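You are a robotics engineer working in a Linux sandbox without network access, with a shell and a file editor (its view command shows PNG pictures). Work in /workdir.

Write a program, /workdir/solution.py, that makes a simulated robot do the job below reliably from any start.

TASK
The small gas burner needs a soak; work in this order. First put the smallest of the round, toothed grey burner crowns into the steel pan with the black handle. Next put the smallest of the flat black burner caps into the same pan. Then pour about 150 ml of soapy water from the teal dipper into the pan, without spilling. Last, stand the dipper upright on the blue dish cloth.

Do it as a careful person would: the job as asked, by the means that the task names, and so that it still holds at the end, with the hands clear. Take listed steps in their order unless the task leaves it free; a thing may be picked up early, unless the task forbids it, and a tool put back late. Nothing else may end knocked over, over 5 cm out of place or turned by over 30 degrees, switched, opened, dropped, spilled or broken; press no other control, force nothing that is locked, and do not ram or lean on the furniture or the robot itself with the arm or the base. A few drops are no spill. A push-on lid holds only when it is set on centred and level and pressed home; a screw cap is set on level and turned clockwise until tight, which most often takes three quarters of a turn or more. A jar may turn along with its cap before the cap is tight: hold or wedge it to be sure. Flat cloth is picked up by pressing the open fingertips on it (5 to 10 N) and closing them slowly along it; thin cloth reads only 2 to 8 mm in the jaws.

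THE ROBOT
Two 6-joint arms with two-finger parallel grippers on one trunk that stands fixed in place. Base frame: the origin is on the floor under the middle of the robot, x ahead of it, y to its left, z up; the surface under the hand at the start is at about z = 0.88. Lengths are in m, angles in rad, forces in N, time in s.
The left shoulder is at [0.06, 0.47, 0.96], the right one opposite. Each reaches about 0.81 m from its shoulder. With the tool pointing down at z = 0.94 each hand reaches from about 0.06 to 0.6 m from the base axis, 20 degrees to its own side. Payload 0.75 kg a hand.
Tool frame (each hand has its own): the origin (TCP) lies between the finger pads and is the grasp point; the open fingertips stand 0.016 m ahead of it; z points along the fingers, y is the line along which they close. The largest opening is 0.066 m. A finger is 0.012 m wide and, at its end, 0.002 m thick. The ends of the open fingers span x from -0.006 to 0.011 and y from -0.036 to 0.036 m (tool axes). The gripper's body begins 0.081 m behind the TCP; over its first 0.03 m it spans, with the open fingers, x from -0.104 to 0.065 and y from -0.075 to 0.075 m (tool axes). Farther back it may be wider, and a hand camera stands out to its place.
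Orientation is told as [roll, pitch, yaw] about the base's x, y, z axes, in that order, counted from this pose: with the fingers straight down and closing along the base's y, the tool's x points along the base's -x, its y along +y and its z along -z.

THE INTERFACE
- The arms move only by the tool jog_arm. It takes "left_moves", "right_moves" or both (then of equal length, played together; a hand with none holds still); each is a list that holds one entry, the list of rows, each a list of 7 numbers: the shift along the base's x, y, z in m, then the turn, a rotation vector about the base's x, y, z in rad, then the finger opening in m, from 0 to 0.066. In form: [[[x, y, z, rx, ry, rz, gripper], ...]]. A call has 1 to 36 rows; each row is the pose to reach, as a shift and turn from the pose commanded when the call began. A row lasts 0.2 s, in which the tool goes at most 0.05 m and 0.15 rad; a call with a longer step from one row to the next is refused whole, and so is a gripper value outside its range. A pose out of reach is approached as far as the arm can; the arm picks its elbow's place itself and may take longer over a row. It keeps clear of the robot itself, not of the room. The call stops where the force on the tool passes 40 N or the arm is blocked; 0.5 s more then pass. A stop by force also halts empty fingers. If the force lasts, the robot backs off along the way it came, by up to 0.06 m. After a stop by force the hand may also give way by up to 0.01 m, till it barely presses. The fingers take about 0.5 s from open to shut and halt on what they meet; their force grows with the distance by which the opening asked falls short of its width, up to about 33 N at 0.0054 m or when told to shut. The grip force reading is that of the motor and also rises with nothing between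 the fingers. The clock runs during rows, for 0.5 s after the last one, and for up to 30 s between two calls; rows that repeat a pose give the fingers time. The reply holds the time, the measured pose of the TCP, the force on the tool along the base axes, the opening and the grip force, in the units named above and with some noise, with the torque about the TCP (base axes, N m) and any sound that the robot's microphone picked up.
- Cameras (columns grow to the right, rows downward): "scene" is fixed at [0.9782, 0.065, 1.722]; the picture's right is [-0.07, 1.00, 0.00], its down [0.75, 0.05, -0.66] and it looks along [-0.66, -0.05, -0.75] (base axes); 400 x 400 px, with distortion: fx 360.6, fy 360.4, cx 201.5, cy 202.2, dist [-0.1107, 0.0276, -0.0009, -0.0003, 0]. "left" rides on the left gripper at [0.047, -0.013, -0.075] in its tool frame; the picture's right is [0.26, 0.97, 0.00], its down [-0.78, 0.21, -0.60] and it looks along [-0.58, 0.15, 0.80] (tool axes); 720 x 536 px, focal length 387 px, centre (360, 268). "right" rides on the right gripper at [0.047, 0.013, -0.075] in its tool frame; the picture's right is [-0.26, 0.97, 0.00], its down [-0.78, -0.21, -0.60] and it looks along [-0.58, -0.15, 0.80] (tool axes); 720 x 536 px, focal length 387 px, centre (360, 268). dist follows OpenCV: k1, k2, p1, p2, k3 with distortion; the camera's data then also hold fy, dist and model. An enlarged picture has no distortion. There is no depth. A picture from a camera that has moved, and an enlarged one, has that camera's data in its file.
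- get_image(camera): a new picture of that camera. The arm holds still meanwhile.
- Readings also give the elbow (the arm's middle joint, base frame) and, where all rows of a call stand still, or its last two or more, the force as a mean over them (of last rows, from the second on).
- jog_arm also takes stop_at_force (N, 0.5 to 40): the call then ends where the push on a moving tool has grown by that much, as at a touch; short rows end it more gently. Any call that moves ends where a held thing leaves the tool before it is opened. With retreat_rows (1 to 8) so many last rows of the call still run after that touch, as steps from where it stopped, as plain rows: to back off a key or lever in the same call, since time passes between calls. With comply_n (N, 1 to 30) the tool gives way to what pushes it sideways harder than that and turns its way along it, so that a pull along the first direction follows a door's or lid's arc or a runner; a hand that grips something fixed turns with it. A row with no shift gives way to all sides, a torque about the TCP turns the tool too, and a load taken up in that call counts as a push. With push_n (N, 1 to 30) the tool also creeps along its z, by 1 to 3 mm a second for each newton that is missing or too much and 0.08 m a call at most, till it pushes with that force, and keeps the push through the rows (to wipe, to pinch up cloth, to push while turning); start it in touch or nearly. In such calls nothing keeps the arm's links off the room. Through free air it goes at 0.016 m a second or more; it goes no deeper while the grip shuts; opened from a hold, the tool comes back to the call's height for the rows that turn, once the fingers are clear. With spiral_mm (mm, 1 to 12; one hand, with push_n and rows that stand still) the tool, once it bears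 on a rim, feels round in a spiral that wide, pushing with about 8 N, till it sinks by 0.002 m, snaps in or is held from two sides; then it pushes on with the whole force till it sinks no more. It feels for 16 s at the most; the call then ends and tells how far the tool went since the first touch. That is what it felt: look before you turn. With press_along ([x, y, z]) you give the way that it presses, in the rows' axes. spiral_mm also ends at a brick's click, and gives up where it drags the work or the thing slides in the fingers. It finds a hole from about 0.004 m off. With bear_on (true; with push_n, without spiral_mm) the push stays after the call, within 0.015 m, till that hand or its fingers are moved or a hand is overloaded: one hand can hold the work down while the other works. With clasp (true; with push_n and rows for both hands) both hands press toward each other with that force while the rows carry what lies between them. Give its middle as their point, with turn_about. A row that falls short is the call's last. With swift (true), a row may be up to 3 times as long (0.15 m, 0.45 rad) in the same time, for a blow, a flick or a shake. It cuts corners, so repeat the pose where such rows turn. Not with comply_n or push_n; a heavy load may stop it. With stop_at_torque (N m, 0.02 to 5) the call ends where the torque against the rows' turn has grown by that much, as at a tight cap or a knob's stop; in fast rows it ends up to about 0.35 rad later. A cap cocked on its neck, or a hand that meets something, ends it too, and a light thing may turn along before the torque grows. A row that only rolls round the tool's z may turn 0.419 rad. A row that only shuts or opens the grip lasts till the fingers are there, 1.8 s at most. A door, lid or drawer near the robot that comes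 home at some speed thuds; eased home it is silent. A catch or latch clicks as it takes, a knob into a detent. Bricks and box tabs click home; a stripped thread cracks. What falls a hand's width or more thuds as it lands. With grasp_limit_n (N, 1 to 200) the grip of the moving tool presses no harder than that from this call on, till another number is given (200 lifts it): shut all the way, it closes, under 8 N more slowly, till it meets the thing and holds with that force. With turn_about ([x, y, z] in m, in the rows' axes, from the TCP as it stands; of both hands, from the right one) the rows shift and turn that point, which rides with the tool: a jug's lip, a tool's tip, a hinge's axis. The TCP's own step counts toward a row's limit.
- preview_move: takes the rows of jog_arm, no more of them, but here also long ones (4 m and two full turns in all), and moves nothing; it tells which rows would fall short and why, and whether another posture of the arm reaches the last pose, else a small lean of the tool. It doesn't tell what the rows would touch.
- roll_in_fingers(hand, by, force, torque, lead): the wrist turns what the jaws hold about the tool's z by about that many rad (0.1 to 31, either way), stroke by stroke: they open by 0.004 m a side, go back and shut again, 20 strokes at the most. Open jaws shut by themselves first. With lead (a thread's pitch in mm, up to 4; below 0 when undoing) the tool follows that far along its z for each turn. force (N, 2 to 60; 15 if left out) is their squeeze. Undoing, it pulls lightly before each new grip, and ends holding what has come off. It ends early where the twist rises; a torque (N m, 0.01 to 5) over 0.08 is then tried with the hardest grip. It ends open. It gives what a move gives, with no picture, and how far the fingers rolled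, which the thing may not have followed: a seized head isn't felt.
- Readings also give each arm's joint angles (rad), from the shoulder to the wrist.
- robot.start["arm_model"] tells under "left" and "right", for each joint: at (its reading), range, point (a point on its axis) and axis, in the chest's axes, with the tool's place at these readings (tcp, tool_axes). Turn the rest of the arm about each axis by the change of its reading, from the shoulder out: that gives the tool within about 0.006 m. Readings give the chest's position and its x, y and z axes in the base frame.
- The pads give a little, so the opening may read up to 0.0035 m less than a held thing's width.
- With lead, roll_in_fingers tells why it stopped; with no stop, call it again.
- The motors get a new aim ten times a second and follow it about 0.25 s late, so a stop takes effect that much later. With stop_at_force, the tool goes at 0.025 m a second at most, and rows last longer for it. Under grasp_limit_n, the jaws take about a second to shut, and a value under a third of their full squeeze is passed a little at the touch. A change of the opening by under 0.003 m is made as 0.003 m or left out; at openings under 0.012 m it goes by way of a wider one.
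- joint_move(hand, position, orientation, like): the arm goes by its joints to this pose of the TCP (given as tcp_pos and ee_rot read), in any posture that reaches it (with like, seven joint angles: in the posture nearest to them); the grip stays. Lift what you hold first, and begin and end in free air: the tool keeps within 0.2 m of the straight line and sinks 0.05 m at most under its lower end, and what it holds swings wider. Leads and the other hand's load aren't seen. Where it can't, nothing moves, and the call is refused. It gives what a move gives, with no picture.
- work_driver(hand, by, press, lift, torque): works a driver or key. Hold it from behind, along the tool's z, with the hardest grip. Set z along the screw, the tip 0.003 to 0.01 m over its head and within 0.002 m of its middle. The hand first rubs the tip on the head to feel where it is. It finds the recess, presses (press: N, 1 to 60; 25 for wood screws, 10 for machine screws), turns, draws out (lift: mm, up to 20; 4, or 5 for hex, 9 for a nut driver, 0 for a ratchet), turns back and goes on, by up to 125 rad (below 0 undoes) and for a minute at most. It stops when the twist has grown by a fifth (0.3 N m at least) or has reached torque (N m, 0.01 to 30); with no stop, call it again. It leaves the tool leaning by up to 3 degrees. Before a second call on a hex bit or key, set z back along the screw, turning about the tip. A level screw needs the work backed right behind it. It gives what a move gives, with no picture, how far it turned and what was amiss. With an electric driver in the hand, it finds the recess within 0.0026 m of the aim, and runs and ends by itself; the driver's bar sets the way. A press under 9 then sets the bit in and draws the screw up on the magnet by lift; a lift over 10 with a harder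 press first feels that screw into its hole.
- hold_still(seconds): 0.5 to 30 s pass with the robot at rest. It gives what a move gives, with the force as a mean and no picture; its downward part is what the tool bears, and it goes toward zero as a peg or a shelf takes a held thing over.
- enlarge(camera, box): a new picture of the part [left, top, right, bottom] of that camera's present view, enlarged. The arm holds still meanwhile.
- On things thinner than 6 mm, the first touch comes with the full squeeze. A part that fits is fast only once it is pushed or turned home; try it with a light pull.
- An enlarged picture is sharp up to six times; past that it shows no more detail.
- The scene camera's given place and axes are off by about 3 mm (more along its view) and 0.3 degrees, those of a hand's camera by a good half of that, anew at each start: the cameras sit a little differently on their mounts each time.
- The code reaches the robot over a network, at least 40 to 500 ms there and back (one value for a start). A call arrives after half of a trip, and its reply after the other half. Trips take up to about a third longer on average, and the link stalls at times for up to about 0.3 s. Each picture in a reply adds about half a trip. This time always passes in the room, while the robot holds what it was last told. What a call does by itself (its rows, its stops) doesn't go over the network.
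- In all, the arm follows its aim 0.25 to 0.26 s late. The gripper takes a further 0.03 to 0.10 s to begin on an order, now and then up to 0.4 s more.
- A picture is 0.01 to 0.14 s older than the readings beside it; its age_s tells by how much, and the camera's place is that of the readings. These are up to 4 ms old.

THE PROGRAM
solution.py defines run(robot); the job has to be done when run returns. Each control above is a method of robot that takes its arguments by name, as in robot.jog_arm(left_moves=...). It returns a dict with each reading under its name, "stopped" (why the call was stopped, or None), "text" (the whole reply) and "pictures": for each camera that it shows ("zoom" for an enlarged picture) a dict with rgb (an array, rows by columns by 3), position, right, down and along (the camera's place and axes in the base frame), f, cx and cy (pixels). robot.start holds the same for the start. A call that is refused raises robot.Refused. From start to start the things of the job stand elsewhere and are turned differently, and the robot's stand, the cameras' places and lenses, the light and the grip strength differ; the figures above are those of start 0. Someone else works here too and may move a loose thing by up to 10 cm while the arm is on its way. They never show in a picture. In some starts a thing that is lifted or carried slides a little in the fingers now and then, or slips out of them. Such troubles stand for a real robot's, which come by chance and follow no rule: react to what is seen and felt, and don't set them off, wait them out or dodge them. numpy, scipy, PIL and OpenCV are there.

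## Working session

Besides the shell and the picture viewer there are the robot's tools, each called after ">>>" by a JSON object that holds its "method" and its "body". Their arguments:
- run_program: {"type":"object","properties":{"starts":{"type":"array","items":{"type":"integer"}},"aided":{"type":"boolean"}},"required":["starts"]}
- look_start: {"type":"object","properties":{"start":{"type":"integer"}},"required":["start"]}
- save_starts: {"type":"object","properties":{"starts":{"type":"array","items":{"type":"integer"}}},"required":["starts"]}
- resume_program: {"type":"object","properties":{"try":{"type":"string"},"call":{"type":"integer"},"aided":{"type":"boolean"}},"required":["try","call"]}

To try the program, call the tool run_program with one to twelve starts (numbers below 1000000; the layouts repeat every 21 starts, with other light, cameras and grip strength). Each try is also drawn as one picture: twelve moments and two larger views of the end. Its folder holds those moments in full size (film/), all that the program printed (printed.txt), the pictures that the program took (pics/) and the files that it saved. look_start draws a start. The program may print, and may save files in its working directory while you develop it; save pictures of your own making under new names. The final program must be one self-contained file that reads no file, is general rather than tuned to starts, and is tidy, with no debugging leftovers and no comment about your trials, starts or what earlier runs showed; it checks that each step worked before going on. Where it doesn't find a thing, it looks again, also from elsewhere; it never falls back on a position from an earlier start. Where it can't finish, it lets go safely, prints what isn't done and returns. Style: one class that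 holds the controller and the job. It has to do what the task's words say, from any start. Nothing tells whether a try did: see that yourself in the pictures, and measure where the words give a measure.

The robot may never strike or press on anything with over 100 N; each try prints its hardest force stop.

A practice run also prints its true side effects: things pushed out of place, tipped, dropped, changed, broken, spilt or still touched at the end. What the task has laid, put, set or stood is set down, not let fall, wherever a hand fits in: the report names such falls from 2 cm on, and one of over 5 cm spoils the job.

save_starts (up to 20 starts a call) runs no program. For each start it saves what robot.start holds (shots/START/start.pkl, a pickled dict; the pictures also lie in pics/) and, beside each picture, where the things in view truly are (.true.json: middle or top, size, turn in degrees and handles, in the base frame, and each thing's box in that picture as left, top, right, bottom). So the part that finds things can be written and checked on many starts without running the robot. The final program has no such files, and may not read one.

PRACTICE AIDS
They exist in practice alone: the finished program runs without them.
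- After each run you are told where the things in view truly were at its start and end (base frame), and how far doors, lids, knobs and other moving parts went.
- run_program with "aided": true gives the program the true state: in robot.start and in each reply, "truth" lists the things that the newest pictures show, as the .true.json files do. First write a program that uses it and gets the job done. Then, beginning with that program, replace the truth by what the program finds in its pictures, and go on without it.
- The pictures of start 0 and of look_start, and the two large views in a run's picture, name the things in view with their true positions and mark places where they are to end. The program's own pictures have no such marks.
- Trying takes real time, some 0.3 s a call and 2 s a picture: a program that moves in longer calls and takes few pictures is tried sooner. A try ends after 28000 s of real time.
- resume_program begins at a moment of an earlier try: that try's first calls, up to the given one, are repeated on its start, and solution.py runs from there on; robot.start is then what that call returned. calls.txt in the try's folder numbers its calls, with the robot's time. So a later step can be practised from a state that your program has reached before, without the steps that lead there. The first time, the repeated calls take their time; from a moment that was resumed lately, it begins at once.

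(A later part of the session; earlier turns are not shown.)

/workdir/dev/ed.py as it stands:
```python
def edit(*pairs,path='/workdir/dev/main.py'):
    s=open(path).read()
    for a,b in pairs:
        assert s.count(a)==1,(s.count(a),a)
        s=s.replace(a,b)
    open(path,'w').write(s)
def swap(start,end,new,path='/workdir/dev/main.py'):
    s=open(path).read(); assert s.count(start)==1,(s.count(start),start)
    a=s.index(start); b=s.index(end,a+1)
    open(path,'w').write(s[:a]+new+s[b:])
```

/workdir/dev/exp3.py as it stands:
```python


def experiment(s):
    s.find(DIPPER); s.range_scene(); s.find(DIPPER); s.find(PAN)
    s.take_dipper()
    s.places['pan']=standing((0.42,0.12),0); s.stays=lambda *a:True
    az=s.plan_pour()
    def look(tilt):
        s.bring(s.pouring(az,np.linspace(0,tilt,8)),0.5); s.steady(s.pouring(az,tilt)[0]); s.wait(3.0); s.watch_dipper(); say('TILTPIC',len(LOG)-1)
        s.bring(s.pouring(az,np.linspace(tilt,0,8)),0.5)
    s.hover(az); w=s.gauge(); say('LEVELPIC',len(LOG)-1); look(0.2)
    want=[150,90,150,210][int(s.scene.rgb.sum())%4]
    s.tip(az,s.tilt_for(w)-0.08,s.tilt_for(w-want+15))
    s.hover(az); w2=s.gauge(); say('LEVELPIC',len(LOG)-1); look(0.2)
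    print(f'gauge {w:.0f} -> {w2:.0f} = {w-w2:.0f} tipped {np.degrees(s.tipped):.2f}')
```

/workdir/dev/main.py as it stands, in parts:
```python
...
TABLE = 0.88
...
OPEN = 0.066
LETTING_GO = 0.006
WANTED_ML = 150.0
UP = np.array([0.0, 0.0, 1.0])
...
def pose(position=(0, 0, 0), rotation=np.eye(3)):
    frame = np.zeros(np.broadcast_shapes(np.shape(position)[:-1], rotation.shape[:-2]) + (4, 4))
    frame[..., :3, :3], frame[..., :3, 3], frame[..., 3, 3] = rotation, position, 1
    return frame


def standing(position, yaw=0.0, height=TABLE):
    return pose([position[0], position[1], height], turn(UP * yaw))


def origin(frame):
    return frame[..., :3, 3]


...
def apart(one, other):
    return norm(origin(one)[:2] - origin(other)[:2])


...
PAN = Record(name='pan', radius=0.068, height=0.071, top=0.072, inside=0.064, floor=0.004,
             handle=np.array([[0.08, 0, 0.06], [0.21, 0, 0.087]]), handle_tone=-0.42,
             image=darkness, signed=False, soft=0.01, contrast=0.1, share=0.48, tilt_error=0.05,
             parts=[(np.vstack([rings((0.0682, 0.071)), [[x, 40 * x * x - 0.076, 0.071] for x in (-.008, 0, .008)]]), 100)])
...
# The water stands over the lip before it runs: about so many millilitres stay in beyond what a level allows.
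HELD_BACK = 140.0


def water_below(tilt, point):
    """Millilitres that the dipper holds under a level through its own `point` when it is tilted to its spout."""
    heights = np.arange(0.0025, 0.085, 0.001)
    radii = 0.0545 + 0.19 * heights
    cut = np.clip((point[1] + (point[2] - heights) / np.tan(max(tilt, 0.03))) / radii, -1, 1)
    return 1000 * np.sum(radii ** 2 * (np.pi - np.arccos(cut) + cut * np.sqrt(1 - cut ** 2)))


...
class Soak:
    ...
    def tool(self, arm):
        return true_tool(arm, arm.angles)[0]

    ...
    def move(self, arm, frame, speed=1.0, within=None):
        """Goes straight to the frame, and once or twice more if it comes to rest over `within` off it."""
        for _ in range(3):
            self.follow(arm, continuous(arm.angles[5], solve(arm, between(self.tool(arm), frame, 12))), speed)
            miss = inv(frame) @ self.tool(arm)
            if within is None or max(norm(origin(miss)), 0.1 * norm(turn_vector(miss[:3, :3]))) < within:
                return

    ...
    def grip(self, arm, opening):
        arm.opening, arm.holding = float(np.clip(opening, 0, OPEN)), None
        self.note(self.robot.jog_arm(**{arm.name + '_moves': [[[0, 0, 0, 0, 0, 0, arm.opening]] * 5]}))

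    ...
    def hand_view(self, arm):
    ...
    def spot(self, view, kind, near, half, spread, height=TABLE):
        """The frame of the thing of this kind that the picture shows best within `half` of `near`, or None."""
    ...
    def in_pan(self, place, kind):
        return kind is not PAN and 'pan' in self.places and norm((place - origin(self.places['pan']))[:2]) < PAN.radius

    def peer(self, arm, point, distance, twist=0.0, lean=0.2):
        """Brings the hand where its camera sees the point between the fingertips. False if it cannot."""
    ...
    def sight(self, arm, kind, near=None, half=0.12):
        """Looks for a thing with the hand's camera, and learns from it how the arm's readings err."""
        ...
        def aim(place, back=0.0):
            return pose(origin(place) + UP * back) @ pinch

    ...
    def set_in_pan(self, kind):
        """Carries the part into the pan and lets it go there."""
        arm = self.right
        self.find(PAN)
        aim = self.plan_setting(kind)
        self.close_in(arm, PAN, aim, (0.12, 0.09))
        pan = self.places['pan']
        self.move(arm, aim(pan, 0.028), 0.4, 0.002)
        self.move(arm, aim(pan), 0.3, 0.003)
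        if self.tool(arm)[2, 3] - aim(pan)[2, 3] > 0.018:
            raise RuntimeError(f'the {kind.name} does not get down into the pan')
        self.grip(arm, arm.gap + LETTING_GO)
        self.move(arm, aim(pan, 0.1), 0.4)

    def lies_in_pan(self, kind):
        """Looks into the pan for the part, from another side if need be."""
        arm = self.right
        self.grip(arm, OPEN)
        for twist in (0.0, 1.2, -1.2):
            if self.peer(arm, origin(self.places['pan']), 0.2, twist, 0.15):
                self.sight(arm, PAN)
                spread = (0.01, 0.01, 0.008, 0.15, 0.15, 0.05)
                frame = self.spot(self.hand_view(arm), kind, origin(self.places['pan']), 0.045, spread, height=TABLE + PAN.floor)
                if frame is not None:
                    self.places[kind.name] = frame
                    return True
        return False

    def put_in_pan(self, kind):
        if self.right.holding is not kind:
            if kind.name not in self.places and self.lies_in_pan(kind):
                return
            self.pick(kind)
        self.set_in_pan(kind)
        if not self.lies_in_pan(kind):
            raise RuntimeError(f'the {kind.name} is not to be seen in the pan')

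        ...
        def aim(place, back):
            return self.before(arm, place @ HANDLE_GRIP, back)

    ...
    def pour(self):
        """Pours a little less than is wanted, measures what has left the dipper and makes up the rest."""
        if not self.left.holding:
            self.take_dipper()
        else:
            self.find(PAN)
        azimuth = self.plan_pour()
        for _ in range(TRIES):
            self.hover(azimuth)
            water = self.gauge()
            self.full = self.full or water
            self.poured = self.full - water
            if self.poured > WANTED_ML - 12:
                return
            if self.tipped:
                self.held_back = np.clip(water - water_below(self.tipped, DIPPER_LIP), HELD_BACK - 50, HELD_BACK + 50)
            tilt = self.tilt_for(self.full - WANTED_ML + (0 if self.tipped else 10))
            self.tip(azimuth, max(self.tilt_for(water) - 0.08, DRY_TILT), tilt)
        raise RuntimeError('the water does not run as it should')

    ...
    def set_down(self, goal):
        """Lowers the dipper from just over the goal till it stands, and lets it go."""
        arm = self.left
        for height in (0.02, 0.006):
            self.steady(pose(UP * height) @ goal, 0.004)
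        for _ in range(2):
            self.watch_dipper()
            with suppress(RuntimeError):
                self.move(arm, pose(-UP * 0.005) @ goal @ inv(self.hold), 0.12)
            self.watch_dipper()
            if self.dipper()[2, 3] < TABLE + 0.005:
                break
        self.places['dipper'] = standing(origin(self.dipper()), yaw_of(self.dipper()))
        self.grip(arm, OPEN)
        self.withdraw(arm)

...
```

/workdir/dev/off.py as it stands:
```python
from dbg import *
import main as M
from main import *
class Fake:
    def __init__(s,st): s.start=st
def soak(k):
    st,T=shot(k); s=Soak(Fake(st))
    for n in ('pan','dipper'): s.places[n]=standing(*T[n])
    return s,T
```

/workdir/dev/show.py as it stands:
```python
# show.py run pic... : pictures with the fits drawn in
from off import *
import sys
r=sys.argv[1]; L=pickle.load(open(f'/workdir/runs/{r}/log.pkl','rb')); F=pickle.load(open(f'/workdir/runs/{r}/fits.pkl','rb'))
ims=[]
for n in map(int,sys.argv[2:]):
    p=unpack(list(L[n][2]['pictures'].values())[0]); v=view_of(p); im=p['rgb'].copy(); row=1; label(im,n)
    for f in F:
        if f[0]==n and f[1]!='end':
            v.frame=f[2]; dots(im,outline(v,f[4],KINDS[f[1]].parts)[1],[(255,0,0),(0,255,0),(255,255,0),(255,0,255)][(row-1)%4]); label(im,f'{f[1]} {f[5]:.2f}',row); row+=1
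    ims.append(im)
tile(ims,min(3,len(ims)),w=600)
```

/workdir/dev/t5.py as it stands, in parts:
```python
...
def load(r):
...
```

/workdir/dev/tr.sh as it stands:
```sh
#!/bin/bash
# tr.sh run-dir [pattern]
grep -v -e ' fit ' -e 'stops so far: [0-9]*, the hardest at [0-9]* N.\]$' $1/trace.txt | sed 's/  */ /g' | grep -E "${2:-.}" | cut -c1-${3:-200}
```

>>> {"method": "run_program", "body": {"starts": [42,44,46,48,37,40], "aided": true}}

```text
start 42: the program ran to its end; ended at 69 s after 34 calls; force stops 0; side effects: dipper is still touched; picture: runs/018_start42/film.png
truly, at the start (base frame, m): small burner crown middle [0.314, -0.317, 0.89], turned 63.0 degrees; milk pan middle [0.342, -0.009, 0.929], turned -171.0 degrees; small burner cap middle [0.344, -0.175, 0.882], turned -70.0 degrees; water dipper middle [0.38, 0.265, 0.925], turned 96.0 degrees; dish cloth middle [0.628, 0.113, 0.881], its own corners [[0.521, 0.209, 0.881], [0.529, 0.013, 0.881], [0.728, 0.02, 0.881], [0.72, 0.217, 0.881]], 100% lying open
truly, at the end (base frame, m): small burner crown middle [0.314, -0.317, 0.89], turned 63.0 degrees; milk pan middle [0.342, -0.009, 0.929], turned -171.0 degrees; small burner cap middle [0.344, -0.175, 0.882], turned -70.0 degrees; water dipper middle [0.382, 0.265, 0.954], turned 96.0 degrees; dish cloth middle [0.628, 0.113, 0.881], its own corners [[0.521, 0.209, 0.881], [0.529, 0.013, 0.881], [0.728, 0.02, 0.881], [0.72, 0.217, 0.881]], 100% lying open; dish brush middle [0.68, 0.275, 0.9], turned -4.0 degrees; washing up bowl middle [0.685, 0.505, 0.955], turned 0.0 degrees; wok burner ring middle [0.615, -0.528, 0.883], turned -90.0 degrees
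truly, parts that move: top drawer slides from 0 (shut) to 475 (open) mm: 0 at the start, 0 to 0 on the way, 0 at the end
line 956, in hover
    self.carry(level)
    ~~~~~~~~~~^^^^^^^
  File "solution.py", line 1149, in g
    try: r=f(s,*a,**k)
           ~^^^^^^^^^^
  File "solution.py", line 932, in carry
    raise RuntimeError('there is no way to carry the dipper')
RuntimeError: there is no way to carry the dipper

start 44: the program ran to its end; ended at 73 s after 36 calls; force stops 0; side effects: dipper is still touched; picture: runs/018_start44/film.png
truly, at the start (base frame, m): small burner crown middle [0.28, -0.223, 0.89], turned -93.0 degrees; milk pan middle [0.515, -0.064, 0.929], turned 0.0 degrees; small burner cap middle [0.443, -0.236, 0.882], turned 179.0 degrees; water dipper middle [0.322, 0.261, 0.925], turned 97.0 degrees; dish cloth middle [0.628, 0.113, 0.881], its own corners [[0.521, 0.209, 0.881], [0.529, 0.013, 0.881], [0.728, 0.02, 0.881], [0.72, 0.217, 0.881]], 100% lying open
truly, at the end (base frame, m): small burner crown middle [0.28, -0.223, 0.89], turned -93.0 degrees; milk pan middle [0.515, -0.064, 0.929], turned 0.0 degrees; small burner cap middle [0.443, -0.236, 0.882], turned 179.0 degrees; water dipper middle [0.322, 0.262, 0.953], turned 98.0 degrees; dish cloth middle [0.628, 0.113, 0.881], its own corners [[0.521, 0.209, 0.881], [0.529, 0.013, 0.881], [0.728, 0.02, 0.881], [0.72, 0.217, 0.881]], 100% lying open; dish brush middle [0.68, 0.275, 0.9], turned -4.0 degrees; washing up bowl middle [0.685, 0.505, 0.955], turned 0.0 degrees; wok burner ring middle [0.615, -0.528, 0.883], turned -90.0 degrees
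truly, parts that move: top drawer slides from 0 (shut) to 475 (open) mm: 0 at the start, 0 to 0 on the way, 0 at the end
line 956, in hover
    self.carry(level)
    ~~~~~~~~~~^^^^^^^
  File "solution.py", line 1149, in g
    try: r=f(s,*a,**k)
           ~^^^^^^^^^^
  File "solution.py", line 932, in carry
    raise RuntimeError('there is no way to carry the dipper')
RuntimeError: there is no way to carry the dipper

start 46: the program ran to its end; ended at 59 s after 33 calls; force stops 0; side effects: dipper is still touched; picture: runs/018_start46/film.png
truly, at the start (base frame, m): small burner crown middle [0.473, -0.207, 0.89], turned -62.0 degrees; milk pan middle [0.353, -0.044, 0.929], turned -170.0 degrees; small burner cap middle [0.4, -0.295, 0.882], turned 19.0 degrees; water dipper middle [0.362, 0.16, 0.925], turned -177.0 degrees; dish cloth middle [0.628, 0.113, 0.881], its own corners [[0.521, 0.21, 0.881], [0.529, 0.013, 0.881], [0.728, 0.02, 0.881], [0.72, 0.217, 0.881]], 100% lying open; washing up bowl middle [0.685, 0.505, 0.955], turned 0.0 degrees
truly, at the end (base frame, m): small burner crown middle [0.473, -0.207, 0.89], turned -62.0 degrees; milk pan middle [0.353, -0.044, 0.929], turned -170.0 degrees; small burner cap middle [0.4, -0.295, 0.882], turned 19.0 degrees; water dipper middle [0.364, 0.164, 0.953], turned -178.0 degrees; dish cloth middle [0.628, 0.113, 0.881], its own corners [[0.521, 0.21, 0.881], [0.529, 0.013, 0.881], [0.728, 0.02, 0.881], [0.72, 0.217, 0.881]], 100% lying open; dish brush middle [0.68, 0.275, 0.9], turned -4.0 degrees; wok burner ring middle [0.615, -0.528, 0.883], turned -90.0 degrees
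line 956, in hover
    self.carry(level)
    ~~~~~~~~~~^^^^^^^
  File "solution.py", line 1149, in g
    try: r=f(s,*a,**k)
           ~^^^^^^^^^^
  File "solution.py", line 932, in carry
    raise RuntimeError('there is no way to carry the dipper')
RuntimeError: there is no way to carry the dipper

start 48: the program ran to its end; ended at 133 s after 63 calls; force stops 0; side effects: spilled 134 ml or g; dipper is still touched; something was spilt; picture: runs/018_start48/film.png
truly, at the start (base frame, m): small burner crown middle [0.343, -0.082, 0.89], turned -143.0 degrees; milk pan middle [0.515, 0.036, 0.929], turned 0.0 degrees; small burner cap middle [0.479, -0.231, 0.882], turned 126.0 degrees; water dipper middle [0.348, 0.298, 0.925], turned -11.0 degrees; dish cloth middle [0.628, 0.213, 0.881], its own corners [[0.521, 0.309, 0.881], [0.529, 0.113, 0.881], [0.728, 0.12, 0.881], [0.72, 0.317, 0.881]], 100% lying open
truly, at the end (base frame, m): small burner crown middle [0.343, -0.082, 0.89], turned -143.0 degrees; milk pan middle [0.515, 0.036, 0.929], turned 0.0 degrees; small burner cap middle [0.479, -0.231, 0.882], turned 126.0 degrees; water dipper middle [0.321, 0.154, 1.045], turned 109.0 degrees; dish cloth middle [0.628, 0.213, 0.881], its own corners [[0.521, 0.309, 0.881], [0.529, 0.113, 0.881], [0.728, 0.12, 0.881], [0.72, 0.317, 0.881]], 100% lying open; wok burner ring middle [0.615, -0.428, 0.883], turned -90.0 degrees
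truly, parts that move: top drawer slides from 0 (shut) to 475 (open) mm: 0 at the start, 0 to 0 on the way, 0 at the end
gauge 638 -> 484 = 154 tipped 29.50

start 37: the program ran to its end; ended at 128 s after 65 calls; force stops 0; side effects: spilled 139 ml or g; dipper is still touched; something was spilt; picture: runs/018_start37/film.png
truly, at the start (base frame, m): small burner crown middle [0.453, -0.209, 0.89], turned -130.0 degrees; milk pan middle [0.362, 0.016, 0.929], turned 170.0 degrees; small burner cap middle [0.369, -0.238, 0.882], turned -103.0 degrees; water dipper middle [0.352, 0.355, 0.925], turned 74.0 degrees; dish cloth middle [0.628, 0.163, 0.881], its own corners [[0.521, 0.259, 0.881], [0.529, 0.063, 0.881], [0.728, 0.07, 0.881], [0.72, 0.267, 0.881]], 100% lying open
truly, at the end (base frame, m): small burner crown middle [0.453, -0.209, 0.89], turned -130.0 degrees; milk pan middle [0.362, 0.016, 0.929], turned 170.0 degrees; small burner cap middle [0.369, -0.238, 0.882], turned -103.0 degrees; water dipper middle [0.325, 0.152, 1.044], turned 111.0 degrees; dish cloth middle [0.628, 0.163, 0.881], its own corners [[0.521, 0.259, 0.881], [0.529, 0.063, 0.881], [0.728, 0.07, 0.881], [0.72, 0.267, 0.881]], 100% lying open; wok burner ring middle [0.615, -0.478, 0.883], turned -90.0 degrees
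truly, parts that move: top drawer slides from 0 (shut) to 475 (open) mm: 0 at the start, 0 to 0 on the way, 0 at the end
gauge 631 -> 468 = 163 tipped 30.14

start 40: the program ran to its end; ended at 145 s after 67 calls; force stops 0; side effects: spilled 91 ml or g; dipper is still touched; something was spilt; picture: runs/018_start40/film.png
truly, at the start (base frame, m): small burner crown middle [0.375, -0.166, 0.89], turned -5.0 degrees; milk pan middle [0.515, -0.014, 0.929], turned 0.0 degrees; small burner cap middle [0.491, -0.159, 0.882], turned 55.0 degrees; water dipper middle [0.341, 0.243, 0.925], turned -105.0 degrees; dish cloth middle [0.628, 0.163, 0.881], its own corners [[0.521, 0.259, 0.881], [0.529, 0.063, 0.881], [0.728, 0.07, 0.881], [0.72, 0.267, 0.881]], 100% lying open
truly, at the end (base frame, m): small burner crown middle [0.375, -0.166, 0.89], turned -5.0 degrees; milk pan middle [0.515, -0.014, 0.929], turned 0.0 degrees; small burner cap middle [0.491, -0.159, 0.882], turned 55.0 degrees; water dipper middle [0.323, 0.155, 1.046], turned 109.0 degrees; dish cloth middle [0.628, 0.163, 0.881], its own corners [[0.521, 0.259, 0.881], [0.529, 0.063, 0.881], [0.728, 0.07, 0.881], [0.72, 0.267, 0.881]], 100% lying open; wok burner ring middle [0.615, -0.478, 0.883], turned -90.0 degrees
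truly, parts that move: top drawer slides from 0 (shut) to 475 (open) mm: 0 at the start, 0 to 0 on the way, 0 at the end
gauge 639 -> 542 = 98 tipped 27.01
```

```bash
cd /workdir/dev; sed -i "s/    s.places\['pan'\]=standing((0.42,0.12),0)/    s.carry(standing((0.36,0.2),2.0,CARRY_HEIGHT)); s.places['pan']=standing((0.42,0.18),0)/; s/want=\[150,90,150,210\]/want=[170,120,170,230]/" exp3.py; cd ..; cat dev/main.py dev/harness.py dev/exp3.py > solution.py; tail -12 solution.py
```

```text
    s.find(DIPPER); s.range_scene(); s.find(DIPPER); s.find(PAN)
    s.take_dipper()
    s.carry(standing((0.36,0.2),2.0,CARRY_HEIGHT)); s.places['pan']=standing((0.42,0.18),0); s.stays=lambda *a:True
    az=s.plan_pour()
    def look(tilt):
        s.bring(s.pouring(az,np.linspace(0,tilt,8)),0.5); s.steady(s.pouring(az,tilt)[0]); s.wait(3.0); s.watch_dipper(); say('TILTPIC',len(LOG)-1)
        s.bring(s.pouring(az,np.linspace(tilt,0,8)),0.5)
    s.hover(az); w=s.gauge(); say('LEVELPIC',len(LOG)-1); look(0.2)
    want=[170,120,170,230][int(s.scene.rgb.sum())%4]
    s.tip(az,s.tilt_for(w)-0.08,s.tilt_for(w-want+15))
    s.hover(az); w2=s.gauge(); say('LEVELPIC',len(LOG)-1); look(0.2)
    print(f'gauge {w:.0f} -> {w2:.0f} = {w-w2:.0f} tipped {np.degrees(s.tipped):.2f}')
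```

>>> {"method": "run_program", "body": {"starts": [42,44,46,48,45,47,26,23], "aided": true}}

```text
start 42: the program ran to its end; ended at 149 s after 66 calls; force stops 0; side effects: spilled 185 ml or g; dipper is still touched; something was spilt; picture: runs/019_start42/film.png
truly, at the start (base frame, m): small burner crown middle [0.314, -0.317, 0.89], turned 63.0 degrees; milk pan middle [0.342, -0.009, 0.929], turned -171.0 degrees; small burner cap middle [0.344, -0.175, 0.882], turned -70.0 degrees; water dipper middle [0.38, 0.265, 0.925], turned 96.0 degrees; dish cloth middle [0.628, 0.113, 0.881], its own corners [[0.521, 0.209, 0.881], [0.529, 0.013, 0.881], [0.728, 0.02, 0.881], [0.72, 0.217, 0.881]], 100% lying open
truly, at the end (base frame, m): small burner crown middle [0.314, -0.317, 0.89], turned 63.0 degrees; milk pan middle [0.342, -0.009, 0.929], turned -171.0 degrees; small burner cap middle [0.344, -0.175, 0.882], turned -70.0 degrees; water dipper middle [0.322, 0.183, 1.042], turned 131.0 degrees; dish cloth middle [0.628, 0.113, 0.881], its own corners [[0.521, 0.209, 0.881], [0.529, 0.013, 0.881], [0.728, 0.02, 0.881], [0.72, 0.217, 0.881]], 100% lying open; wok burner ring middle [0.615, -0.528, 0.883], turned -90.0 degrees; dish brush middle [0.68, 0.275, 0.9], turned -4.0 degrees
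truly, parts that move: top drawer slides from 0 (shut) to 475 (open) mm: 0 at the start, 0 to 0 on the way, 0 at the end
gauge 641 -> 429 = 211 tipped 32.06

start 44: the program ran to its end; ended at 146 s after 65 calls; force stops 0; side effects: spilled 153 ml or g; dipper is still touched; something was spilt; picture: runs/019_start44/film.png
truly, at the start (base frame, m): small burner crown middle [0.28, -0.223, 0.89], turned -93.0 degrees; milk pan middle [0.515, -0.064, 0.929], turned 0.0 degrees; small burner cap middle [0.443, -0.236, 0.882], turned 179.0 degrees; water dipper middle [0.322, 0.261, 0.925], turned 97.0 degrees; dish cloth middle [0.628, 0.113, 0.881], its own corners [[0.521, 0.209, 0.881], [0.529, 0.013, 0.881], [0.728, 0.02, 0.881], [0.72, 0.217, 0.881]], 100% lying open
truly, at the end (base frame, m): small burner crown middle [0.28, -0.223, 0.89], turned -93.0 degrees; milk pan middle [0.515, -0.064, 0.929], turned 0.0 degrees; small burner cap middle [0.443, -0.236, 0.882], turned 179.0 degrees; water dipper middle [0.323, 0.226, 1.045], turned 108.0 degrees; dish cloth middle [0.628, 0.113, 0.881], its own corners [[0.521, 0.209, 0.881], [0.529, 0.013, 0.881], [0.728, 0.02, 0.881], [0.72, 0.217, 0.881]], 100% lying open; dish brush middle [0.68, 0.275, 0.9], turned -4.0 degrees; wok burner ring middle [0.615, -0.528, 0.883], turned -90.0 degrees
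truly, parts that move: top drawer slides from 0 (shut) to 475 (open) mm: 0 at the start, 0 to 0 on the way, 0 at the end
gauge 629 -> 463 = 166 tipped 30.48

start 46: the program ran to its end; ended at 138 s after 66 calls; force stops 0; side effects: spilled 206 ml or g; dipper is still touched; something was spilt; picture: runs/019_start46/film.png
truly, at the start (base frame, m): small burner crown middle [0.473, -0.207, 0.89], turned -62.0 degrees; milk pan middle [0.353, -0.044, 0.929], turned -170.0 degrees; small burner cap middle [0.4, -0.295, 0.882], turned 19.0 degrees; water dipper middle [0.362, 0.16, 0.925], turned -177.0 degrees; dish cloth middle [0.628, 0.113, 0.881], its own corners [[0.521, 0.21, 0.881], [0.529, 0.013, 0.881], [0.728, 0.02, 0.881], [0.72, 0.217, 0.881]], 100% lying open; washing up bowl middle [0.685, 0.505, 0.955], turned 0.0 degrees
truly, at the end (base frame, m): small burner crown middle [0.473, -0.207, 0.89], turned -62.0 degrees; milk pan middle [0.353, -0.044, 0.929], turned -170.0 degrees; small burner cap middle [0.4, -0.295, 0.882], turned 19.0 degrees; water dipper middle [0.318, 0.219, 1.043], turned 110.0 degrees; dish cloth middle [0.628, 0.113, 0.881], its own corners [[0.521, 0.209, 0.881], [0.529, 0.013, 0.881], [0.728, 0.02, 0.881], [0.72, 0.217, 0.881]], 100% lying open; dish brush middle [0.68, 0.275, 0.9], turned -4.0 degrees; wok burner ring middle [0.615, -0.528, 0.883], turned -90.0 degrees
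gauge 633 -> 400 = 233 tipped 33.61

start 48: the program ran to its end; ended at 135 s after 64 calls; force stops 0; side effects: spilled 156 ml or g; dipper is still touched; something was spilt; picture: runs/019_start48/film.png
truly, at the start (base frame, m): small burner crown middle [0.343, -0.082, 0.89], turned -143.0 degrees; milk pan middle [0.515, 0.036, 0.929], turned 0.0 degrees; small burner cap middle [0.479, -0.231, 0.882], turned 126.0 degrees; water dipper middle [0.348, 0.298, 0.925], turned -11.0 degrees; dish cloth middle [0.628, 0.213, 0.881], its own corners [[0.521, 0.309, 0.881], [0.529, 0.113, 0.881], [0.728, 0.12, 0.881], [0.72, 0.317, 0.881]], 100% lying open
truly, at the end (base frame, m): small burner crown middle [0.343, -0.082, 0.89], turned -143.0 degrees; milk pan middle [0.515, 0.036, 0.929], turned 0.0 degrees; small burner cap middle [0.479, -0.231, 0.882], turned 126.0 degrees; water dipper middle [0.321, 0.214, 1.045], turned 109.0 degrees; dish cloth middle [0.628, 0.213, 0.881], its own corners [[0.521, 0.309, 0.881], [0.529, 0.113, 0.881], [0.728, 0.12, 0.881], [0.72, 0.317, 0.881]], 100% lying open; wok burner ring middle [0.615, -0.428, 0.883], turned -90.0 degrees
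truly, parts that move: top drawer slides from 0 (shut) to 475 (open) mm: 0 at the start, 0 to 0 on the way, 0 at the end
gauge 636 -> 457 = 179 tipped 30.89

start 45: the program ran to its end; ended at 171 s after 68 calls; force stops 0; side effects: spilled 209 ml or g; dipper is still touched; something was spilt; picture: runs/019_start45/film.png
truly, at the start (base frame, m): small burner crown middle [0.26, -0.129, 0.89], turned -133.0 degrees; milk pan middle [0.515, -0.064, 0.929], turned 0.0 degrees; small burner cap middle [0.392, -0.267, 0.882], turned -164.0 degrees; water dipper middle [0.322, 0.182, 0.925], turned -99.0 degrees; dish cloth middle [0.628, 0.113, 0.881], its own corners [[0.521, 0.209, 0.881], [0.529, 0.013, 0.881], [0.728, 0.02, 0.881], [0.72, 0.217, 0.881]], 100% lying open; washing up bowl middle [0.685, 0.505, 0.955], turned 0.0 degrees
truly, at the end (base frame, m): small burner crown middle [0.26, -0.129, 0.89], turned -133.0 degrees; milk pan middle [0.515, -0.064, 0.929], turned 0.0 degrees; small burner cap middle [0.392, -0.267, 0.882], turned -164.0 degrees; water dipper middle [0.322, 0.213, 1.042], turned 110.0 degrees; dish cloth middle [0.628, 0.113, 0.881], its own corners [[0.521, 0.209, 0.881], [0.529, 0.013, 0.881], [0.728, 0.02, 0.881], [0.72, 0.217, 0.881]], 100% lying open; dish brush middle [0.68, 0.275, 0.9], turned -4.0 degrees; wok burner ring middle [0.615, -0.528, 0.883], turned -90.0 degrees
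truly, parts that move: top drawer slides from 0 (shut) to 475 (open) mm: 0 at the start, 0 to 0 on the way, 0 at the end
gauge 635 -> 398 = 238 tipped 33.72

start 47: the program ran to its end; ended at 125 s after 66 calls; force stops 0; side effects: spilled 199 ml or g; dipper is still touched; something was spilt; picture: runs/019_start47/film.png
truly, at the start (base frame, m): small burner crown middle [0.282, -0.1, 0.89], turned 178.0 degrees; milk pan middle [0.515, -0.063, 0.929], turned 0.0 degrees; small burner cap middle [0.402, -0.304, 0.882], turned -47.0 degrees; water dipper middle [0.316, 0.274, 0.925], turned 77.0 degrees; dish cloth middle [0.628, 0.113, 0.881], its own corners [[0.521, 0.21, 0.881], [0.529, 0.013, 0.881], [0.728, 0.02, 0.881], [0.72, 0.217, 0.881]], 100% lying open; washing up bowl middle [0.685, 0.505, 0.955], turned 0.0 degrees
truly, at the end (base frame, m): small burner crown middle [0.282, -0.1, 0.89], turned 178.0 degrees; milk pan middle [0.515, -0.063, 0.929], turned 0.0 degrees; small burner cap middle [0.402, -0.304, 0.882], turned -47.0 degrees; water dipper middle [0.329, 0.206, 1.044], turned 109.0 degrees; dish cloth middle [0.628, 0.113, 0.881], its own corners [[0.521, 0.209, 0.881], [0.529, 0.013, 0.881], [0.728, 0.02, 0.881], [0.72, 0.217, 0.881]], 100% lying open; dish brush middle [0.68, 0.275, 0.9], turned -4.0 degrees; wok burner ring middle [0.615, -0.528, 0.883], turned -90.0 degrees
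truly, parts that move: top drawer slides from 0 (shut) to 475 (open) mm: 0 at the start, 0 to 0 on the way, 0 at the end
gauge 643 -> 417 = 225 tipped 33.36

start 26: the program ran to its end; ended at 146 s after 64 calls; force stops 0; side effects: spilled 190 ml or g; dipper is still touched; something was spilt; picture: runs/019_start26/film.png
truly, at the start (base frame, m): small burner crown middle [0.282, -0.1, 0.89], turned 178.0 degrees; milk pan middle [0.515, -0.064, 0.929], turned 0.0 degrees; small burner cap middle [0.402, -0.304, 0.882], turned -47.0 degrees; water dipper middle [0.316, 0.274, 0.925], turned 77.0 degrees; dish cloth middle [0.628, 0.113, 0.881], its own corners [[0.521, 0.209, 0.881], [0.529, 0.013, 0.881], [0.728, 0.02, 0.881], [0.72, 0.217, 0.881]], 100% lying open
truly, at the end (base frame, m): small burner crown middle [0.282, -0.1, 0.89], turned 178.0 degrees; milk pan middle [0.515, -0.064, 0.929], turned 0.0 degrees; small burner cap middle [0.402, -0.304, 0.882], turned -47.0 degrees; water dipper middle [0.326, 0.209, 1.05], turned 110.0 degrees; dish cloth middle [0.628, 0.113, 0.881], its own corners [[0.521, 0.209, 0.881], [0.529, 0.013, 0.881], [0.728, 0.02, 0.881], [0.72, 0.217, 0.881]], 100% lying open; dish brush middle [0.68, 0.275, 0.9], turned -4.0 degrees; wok burner ring middle [0.615, -0.528, 0.883], turned -90.0 degrees
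truly, parts that move: top drawer slides from 0 (shut) to 475 (open) mm: 0 at the start, 0 to 0 on the way, 0 at the end
gauge 640 -> 425 = 215 tipped 32.54

start 23: the program ran to its end; ended at 119 s after 63 calls; force stops 0; side effects: spilled 107 ml or g; dipper is still touched; something was spilt; picture: runs/019_start23/film.png
truly, at the start (base frame, m): small burner crown middle [0.28, -0.223, 0.89], turned -93.0 degrees; milk pan middle [0.515, -0.064, 0.929], turned 0.0 degrees; small burner cap middle [0.443, -0.236, 0.882], turned 179.0 degrees; water dipper middle [0.322, 0.261, 0.925], turned 97.0 degrees; dish cloth middle [0.628, 0.113, 0.881], its own corners [[0.521, 0.209, 0.881], [0.529, 0.013, 0.881], [0.728, 0.02, 0.881], [0.72, 0.217, 0.881]], 100% lying open
truly, at the end (base frame, m): small burner crown middle [0.28, -0.223, 0.89], turned -93.0 degrees; milk pan middle [0.515, -0.064, 0.929], turned 0.0 degrees; small burner cap middle [0.443, -0.236, 0.882], turned 179.0 degrees; water dipper middle [0.326, 0.209, 1.045], turned 111.0 degrees; dish cloth middle [0.628, 0.113, 0.881], its own corners [[0.521, 0.209, 0.881], [0.529, 0.013, 0.881], [0.728, 0.02, 0.881], [0.72, 0.217, 0.881]], 100% lying open; dish brush middle [0.68, 0.275, 0.9], turned -4.0 degrees; wok burner ring middle [0.615, -0.528, 0.883], turned -90.0 degrees
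truly, parts that move: top drawer slides from 0 (shut) to 475 (open) mm: 0 at the start, 0 to 0 on the way, 0 at the end
gauge 633 -> 522 = 111 tipped 27.88
```

```bash
cd /workdir/dev; python3 show.py 017_start42 60 93; cp /tmp/m.png /tmp/a.png; python3 show.py 017_start46 51 81; cp /tmp/m.png /tmp/b.png;  python3 show.py 017_start37 65 94; cp /tmp/m.png /tmp/c.png; python3 -c "
import cv2,numpy as np
a=[cv2.imread(f'/tmp/{n}.png')[:450] for n in 'abc']; cv2.imwrite('/tmp/m.png',np.vstack(a))"; cd ..; dev/tr.sh runs/017_start37 '' 215 | tail -22
```

```text
 [143-144 t297 c0.1] gauge() -> 458.8 poured 173 held_back 109
[95-144 t297 c2.9] pour() -> None 
 [145-145 t297 c0.1] see_cloth() -> [0.632 0.166 0.88 ] true [0.628 0.163 0.88 ]
 [146-145 t297 c0.0] plan_standing([0.632 0.166 0.88 ]) -> <[0.632 0.166 0.88 ] y150 l0.0> 
 [146-146 t305 c0.0] bring([..], 0.6) -> None D <[0.6319 0.167 0.929 ] y150 l0.2> tiltxy [-0.2 0.1] true tilt 1 yaw 150.0 foot [0.924, 1.019] low 0.9288 dH [1.1 1.2 3.5] gap 0.0184
 [146-146 t305 c0.2] carry(<[0.632 0.166 0.93 ] y150 l0.0>) -> None D <[0.6319 0.167 0.929 ] y150 l0.2> tiltxy [-0.2 0.1] true tilt 1 yaw 150.0 foot [0.924, 1.019] low 0.9288 dH [1.1 1.2 3.5] gap 0.0184
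 [147-147 t305 c0.1] see_cloth() -> [0.632 0.168 0.88 ] true [0.628 0.163 0.88 ]
 [148-148 t305 c0.1] watch_dipper() -> view D <[0.6325 0.1656 0.9294] y151 l1.0> tiltxy [-1. -0.1] true tilt 1 yaw 150.0 foot [0.924, 1.019] low 0.9284 dH [-0.5 -1.7 2. ] gap 0.0184
 [149-149 t308 c0.0] move(left, <[0.5482 0.2158 0.9501] y148 l28.8>, 0.3, 0.004) -> None miss [-1.3 -2.8 -0.5] [ 0. -0.1 -0.3] F [2.2, -3.1, 4.2] m 0.76
 [150-150 t308 c0.1] watch_dipper() -> view D <[0.631 0.1635 0.8989] y150 l0.1> tiltxy [ 0.1 -0. ] true tilt 0 yaw 149.0 foot [0.896, 0.988] low 0.8989 dH [ 0.7 -1.3 2.1] gap 0.0184
 [151-151 t310 c0.0] move(left, <[0.5475 0.215 0.9365] y149 l28.9>, 0.3, 0.004) -> None miss [ 0.6 0.6 -0.3] [-0.2 0.2 0.1] F [3.4, -2.5, 3.9] m 0.74
 [152-152 t310 c0.1] watch_dipper() -> view D <[0.6317 0.1659 0.8856] y150 l0.1> tiltxy [0.1 0. ] true tilt 1 yaw 149.0 foot [0.882, 0.975] low 0.8854 dH [ 0.2 -1.3 1.9] gap 0.0184
 [153-153 t312 c0.0] move(left, <[0.5481 0.2154 0.9253] y149 l29.0>, 0.12) -> None miss [ 2.5 -0.9 6.1] [-0.4 -1. -0.2] F [7.6, -4.2, 10.0] m 0.74
 [154-154 t312 c0.0] watch_dipper() -> view D <[0.6356 0.1647 0.8831] y150 l1.2> tiltxy [-1.2 -0.1] true tilt 1 yaw 150.0 foot [0.877, 0.974] low 0.8819 dH [ 0.2 -1. 2.2] gap 0.0184
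 [155-155 t315 c0.0] grip(left, 0.066) -> None gap 0.0658 F [4.9, -2.3, 2.3] z 0.9317
 [156-156 t318 c0.0] move(left, <[0.5078 0.24 1.0182] y149 l30.2>, 0.5) -> None miss [0.2 2. 6.3] [-0.1 -0.1 0.3] F [12.0, -6.9, -1.4] m 0.99
 [148-156 t318 c0.3] set_down(<[0.632 0.166 0.88 ] y150 l0.0>) -> None 
 [157-157 t324 c0.0] travel(left, <[0.26 0.4699 1.13 ] y180 l0.0>) -> None miss [2.5 8.1 8.6] [ 1.1 -2. 1.7] F [11.4, -0.2, 8.5] m 0.30
 [158-158 t324 c0.1] look_for(dipper, [0.6356 0.1647 0.88 ], 0.02) -> True err [ 1. 1.6 -1. ] yaw 139.9
 [158-158 t324 c0.1] find(dipper) -> None 
 [159-159 t324 c0.1] see_cloth() -> [0.634 0.164 0.88 ] true [0.632 0.161 0.88 ]
[145-159 t324 c0.8] stand_dipper() -> None 
```

View /tmp/m.png

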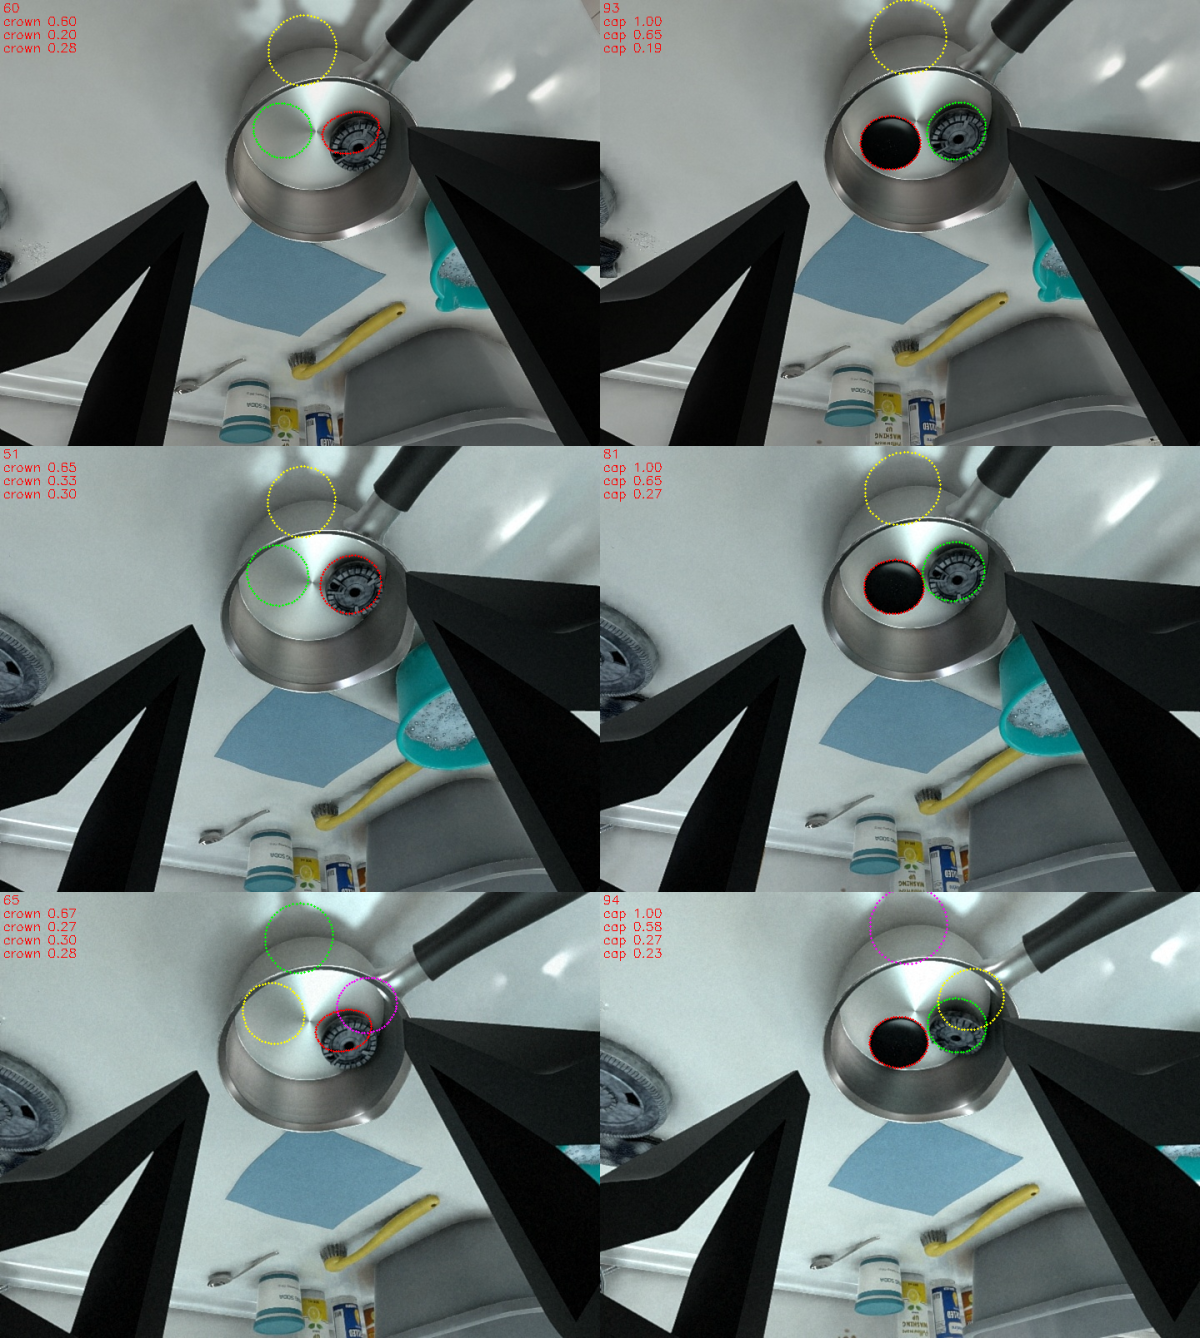

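```bash
cd /workdir/dev; python3 - <<'E'
import pickle,numpy as np
for r,a in (('37',151),('42',150),('44',165)):
  L=pickle.load(open(f'../runs/017_start{r}/log.pkl','rb'))
  for n in range(a,len(L)-1):
    o=L[n][2]; T={t['name']:t for t in o.get('truth',[])}
    d=T.get('water dipper',{}); c=T.get('dish cloth',{})
    print(r,n,L[n][0],o.get('time_s'),d.get('centre'),d.get('yaw'),d.get('tilt'),d.get('foot_top_z'),c.get('centre'),c.get('yaw'),o.get('left_tcp_pos'),o.get('left_finger_gap'))
E
```

```text
37 151 jog_arm 309.8 [0.577, 0.204, 0.929] 149.0 1 [0.882, 0.976] [0.628, 0.163, 0.881] None [0.5471, 0.2094, 0.9411] 0.0184
37 152 enlarge None [0.577, 0.204, 0.929] 149.0 1 [0.882, 0.975] [0.628, 0.163, 0.881] None None None
37 153 jog_arm 312.2 [0.58, 0.203, 0.925] 150.0 1 [0.877, 0.974] [0.63, 0.162, 0.881] None [0.5496, 0.208, 0.9364] 0.0184
37 154 enlarge None [0.58, 0.203, 0.925] 150.0 1 [0.877, 0.974] [0.63, 0.162, 0.881] None None None
37 155 jog_arm 314.9 [0.587, 0.203, 0.926] 150.0 1 [0.878, 0.974] [0.633, 0.162, 0.881] None [0.5498, 0.2078, 0.9367] 0.0658
37 156 jog_arm 318.5 [0.595, 0.209, 0.926] 140.0 0 [0.881, 0.972] [0.632, 0.161, 0.881] None [0.5067, 0.2376, 1.029] 0.0658
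37 157 jog_arm 324.1 [0.595, 0.209, 0.926] 140.0 0 [0.881, 0.972] [0.632, 0.161, 0.881] None [0.2608, 0.4786, 1.1392] 0.0658
37 158 enlarge None [0.595, 0.209, 0.926] 140.0 0 [0.881, 0.972] [0.632, 0.161, 0.881] None None None
37 159 get_image None [0.595, 0.209, 0.926] 140.0 0 [0.881, 0.972] [0.632, 0.161, 0.881] None None None
42 150 jog_arm 344.2 [0.575, 0.15, 0.931] 150.0 1 [0.883, 0.978] [0.628, 0.113, 0.881] None [0.5393, 0.1534, 0.9449] 0.0184
42 151 enlarge None [0.575, 0.15, 0.93] 150.0 1 [0.883, 0.978] [0.628, 0.113, 0.881] None None None
42 152 jog_arm 347.2 [0.578, 0.15, 0.926] 150.0 1 [0.877, 0.974] [0.63, 0.112, 0.881] None [0.5422, 0.1528, 0.9391] 0.0184
42 153 enlarge None [0.578, 0.15, 0.926] 150.0 1 [0.877, 0.974] [0.63, 0.112, 0.881] None None None
42 154 jog_arm 349.7 [0.58, 0.144, 0.926] 148.0 2 [0.876, 0.975] [0.632, 0.109, 0.881] None [0.5421, 0.1536, 0.9378] 0.066
42 155 jog_arm 353.5 [0.582, 0.144, 0.926] 150.0 0 [0.881, 0.972] [0.634, 0.11, 0.881] None [0.4998, 0.1806, 1.0362] 0.066
42 156 jog_arm 360.0 [0.582, 0.144, 0.926] 150.0 0 [0.881, 0.972] [0.634, 0.11, 0.881] None [0.2574, 0.4848, 1.1415] 0.066
42 157 enlarge None [0.582, 0.144, 0.926] 150.0 0 [0.881, 0.972] [0.634, 0.11, 0.881] None None None
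42 158 get_image None [0.582, 0.144, 0.926] 150.0 0 [0.881, 0.972] [0.634, 0.11, 0.881] None None None
44 165 jog_arm 371.5 [0.578, 0.154, 0.932] 149.0 1 [0.885, 0.979] [0.628, 0.113, 0.881] None [0.5492, 0.1631, 0.9397] 0.0184
44 166 enlarge None [0.578, 0.154, 0.932] 149.0 1 [0.885, 0.979] [0.628, 0.113, 0.881] None None None
44 167 jog_arm 374.8 [0.578, 0.152, 0.926] 150.0 1 [0.879, 0.972] [0.628, 0.111, 0.881] None [0.5493, 0.1606, 0.9334] 0.0184
44 168 enlarge None [0.578, 0.152, 0.926] 150.0 1 [0.879, 0.972] [0.628, 0.111, 0.881] None None None
44 169 jog_arm 377.8 [0.578, 0.152, 0.926] 150.0 1 [0.878, 0.973] [0.628, 0.111, 0.881] None [0.5493, 0.1589, 0.933] 0.0659
44 170 jog_arm 381.6 [0.578, 0.152, 0.926] 150.0 0 [0.881, 0.972] [0.628, 0.111, 0.881] None [0.5076, 0.1866, 1.0296] 0.0659
44 171 jog_arm 388.1 [0.578, 0.152, 0.926] 150.0 0 [0.881, 0.972] [0.628, 0.111, 0.881] None [0.2523, 0.4908, 1.1408] 0.0659
44 172 enlarge None [0.578, 0.152, 0.926] 150.0 0 [0.881, 0.972] [0.628, 0.111, 0.881] None None None
44 173 get_image None [0.578, 0.152, 0.926] 150.0 0 [0.881, 0.972] [0.628, 0.111, 0.881] None None None
```

View /workdir/runs/017_start37/film.png

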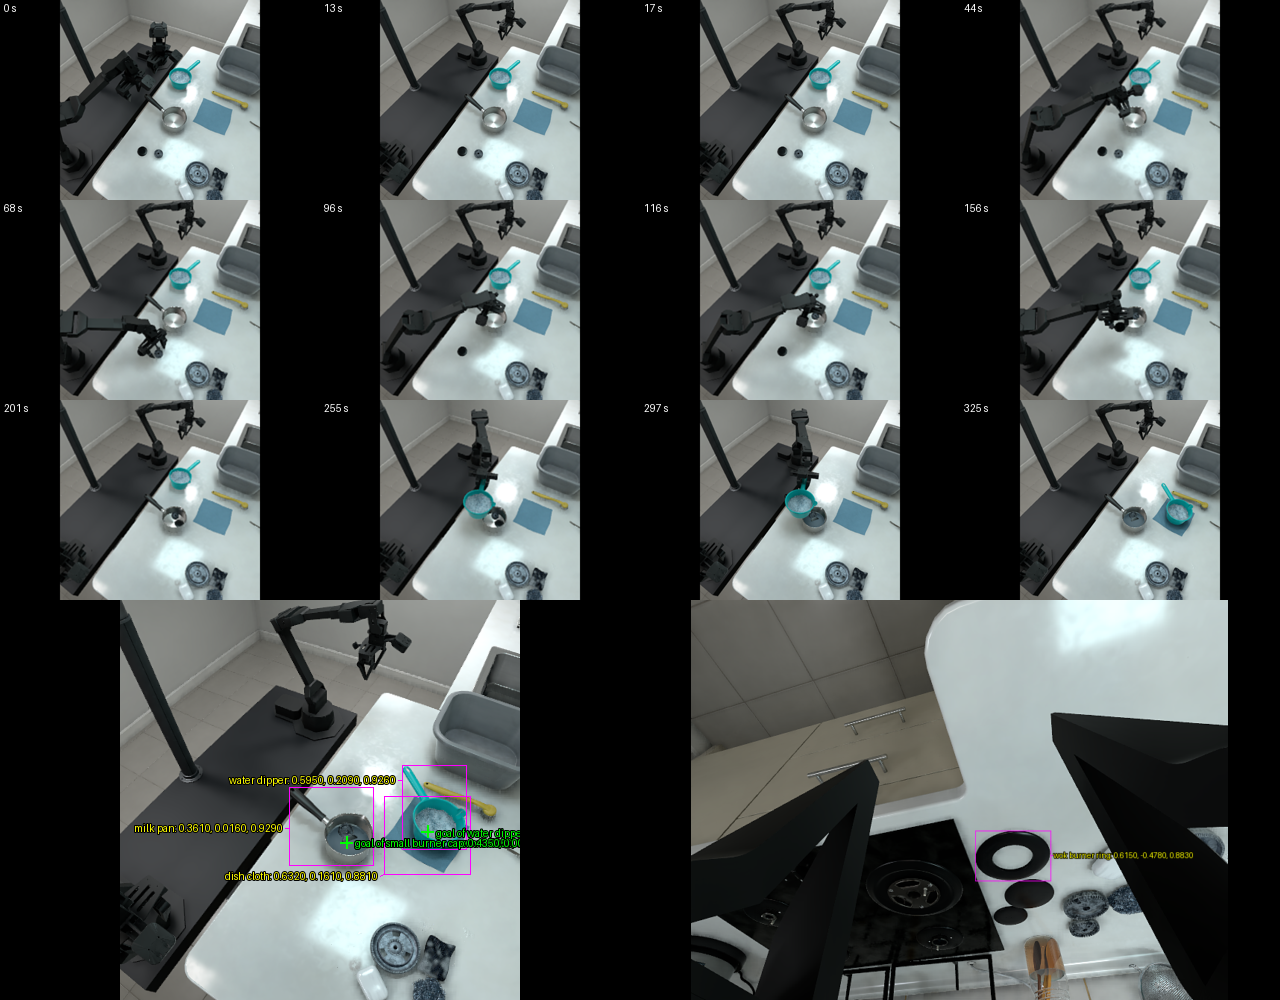

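```bash
cd /workdir/dev; cat > fix9.py <<'E'
from ed import *
edit(("""    return 1000 * np.sum(radii ** 2""","""    return FILLED_SHARE * 1000 * np.sum(radii ** 2"""),
("""HELD_BACK = 140.0
""","""HELD_BACK = 101.0
# Water is this share of the volume that the cone under its visible edge has.
FILLED_SHARE = 0.885
"""),
("self.poured > WANTED_ML - 12","self.poured > WANTED_ML - 14"),
("(0 if self.tipped else 10)","(0 if self.tipped else 2)"),
("pose(-UP * 0.005) @ goal @ inv(self.hold), 0.12","pose(-UP * 0.001) @ goal @ inv(self.hold), 0.12"),
("""        self.grip(arm, arm.gap + LETTING_GO)
        self.move(arm, aim(pan, 0.1), 0.4)
""","""        self.places[kind.name] = standing(origin(self.tool(arm) @ self.hold), height=TABLE + PAN.floor)
        self.grip(arm, arm.gap + LETTING_GO)
        self.move(arm, aim(pan, 0.1), 0.4)
"""))
swap("    def lies_in_pan(self, kind):","    def put_in_pan(self, kind):",'''    def lies_in_pan(self, kind):
        """Looks into the pan for the part, from another side if need be."""
        arm, expected = self.right, self.places.pop(kind.name, None)
        self.grip(arm, OPEN)
        for twist in (0.0, 1.2, -1.2):
            if self.peer(arm, origin(self.places['pan']), 0.2, twist, 0.15):
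                self.sight(arm, PAN)
                spread = (0.01, 0.01, 0.008, 0.15, 0.15, 0.05)
                frame = self.spot(self.hand_view(arm), kind, origin(self.places['pan']), 0.045, spread, TABLE + PAN.floor)
                if frame is not None and self.in_pan(origin(frame), kind):
                    self.places[kind.name] = frame if expected is None or apart(expected, frame) > 0.025 else expected
                    return True
        return False

''')
E
python3 fix9.py; cd ..; cat dev/main.py dev/harness.py > solution.py
```

```text
(no output)
```

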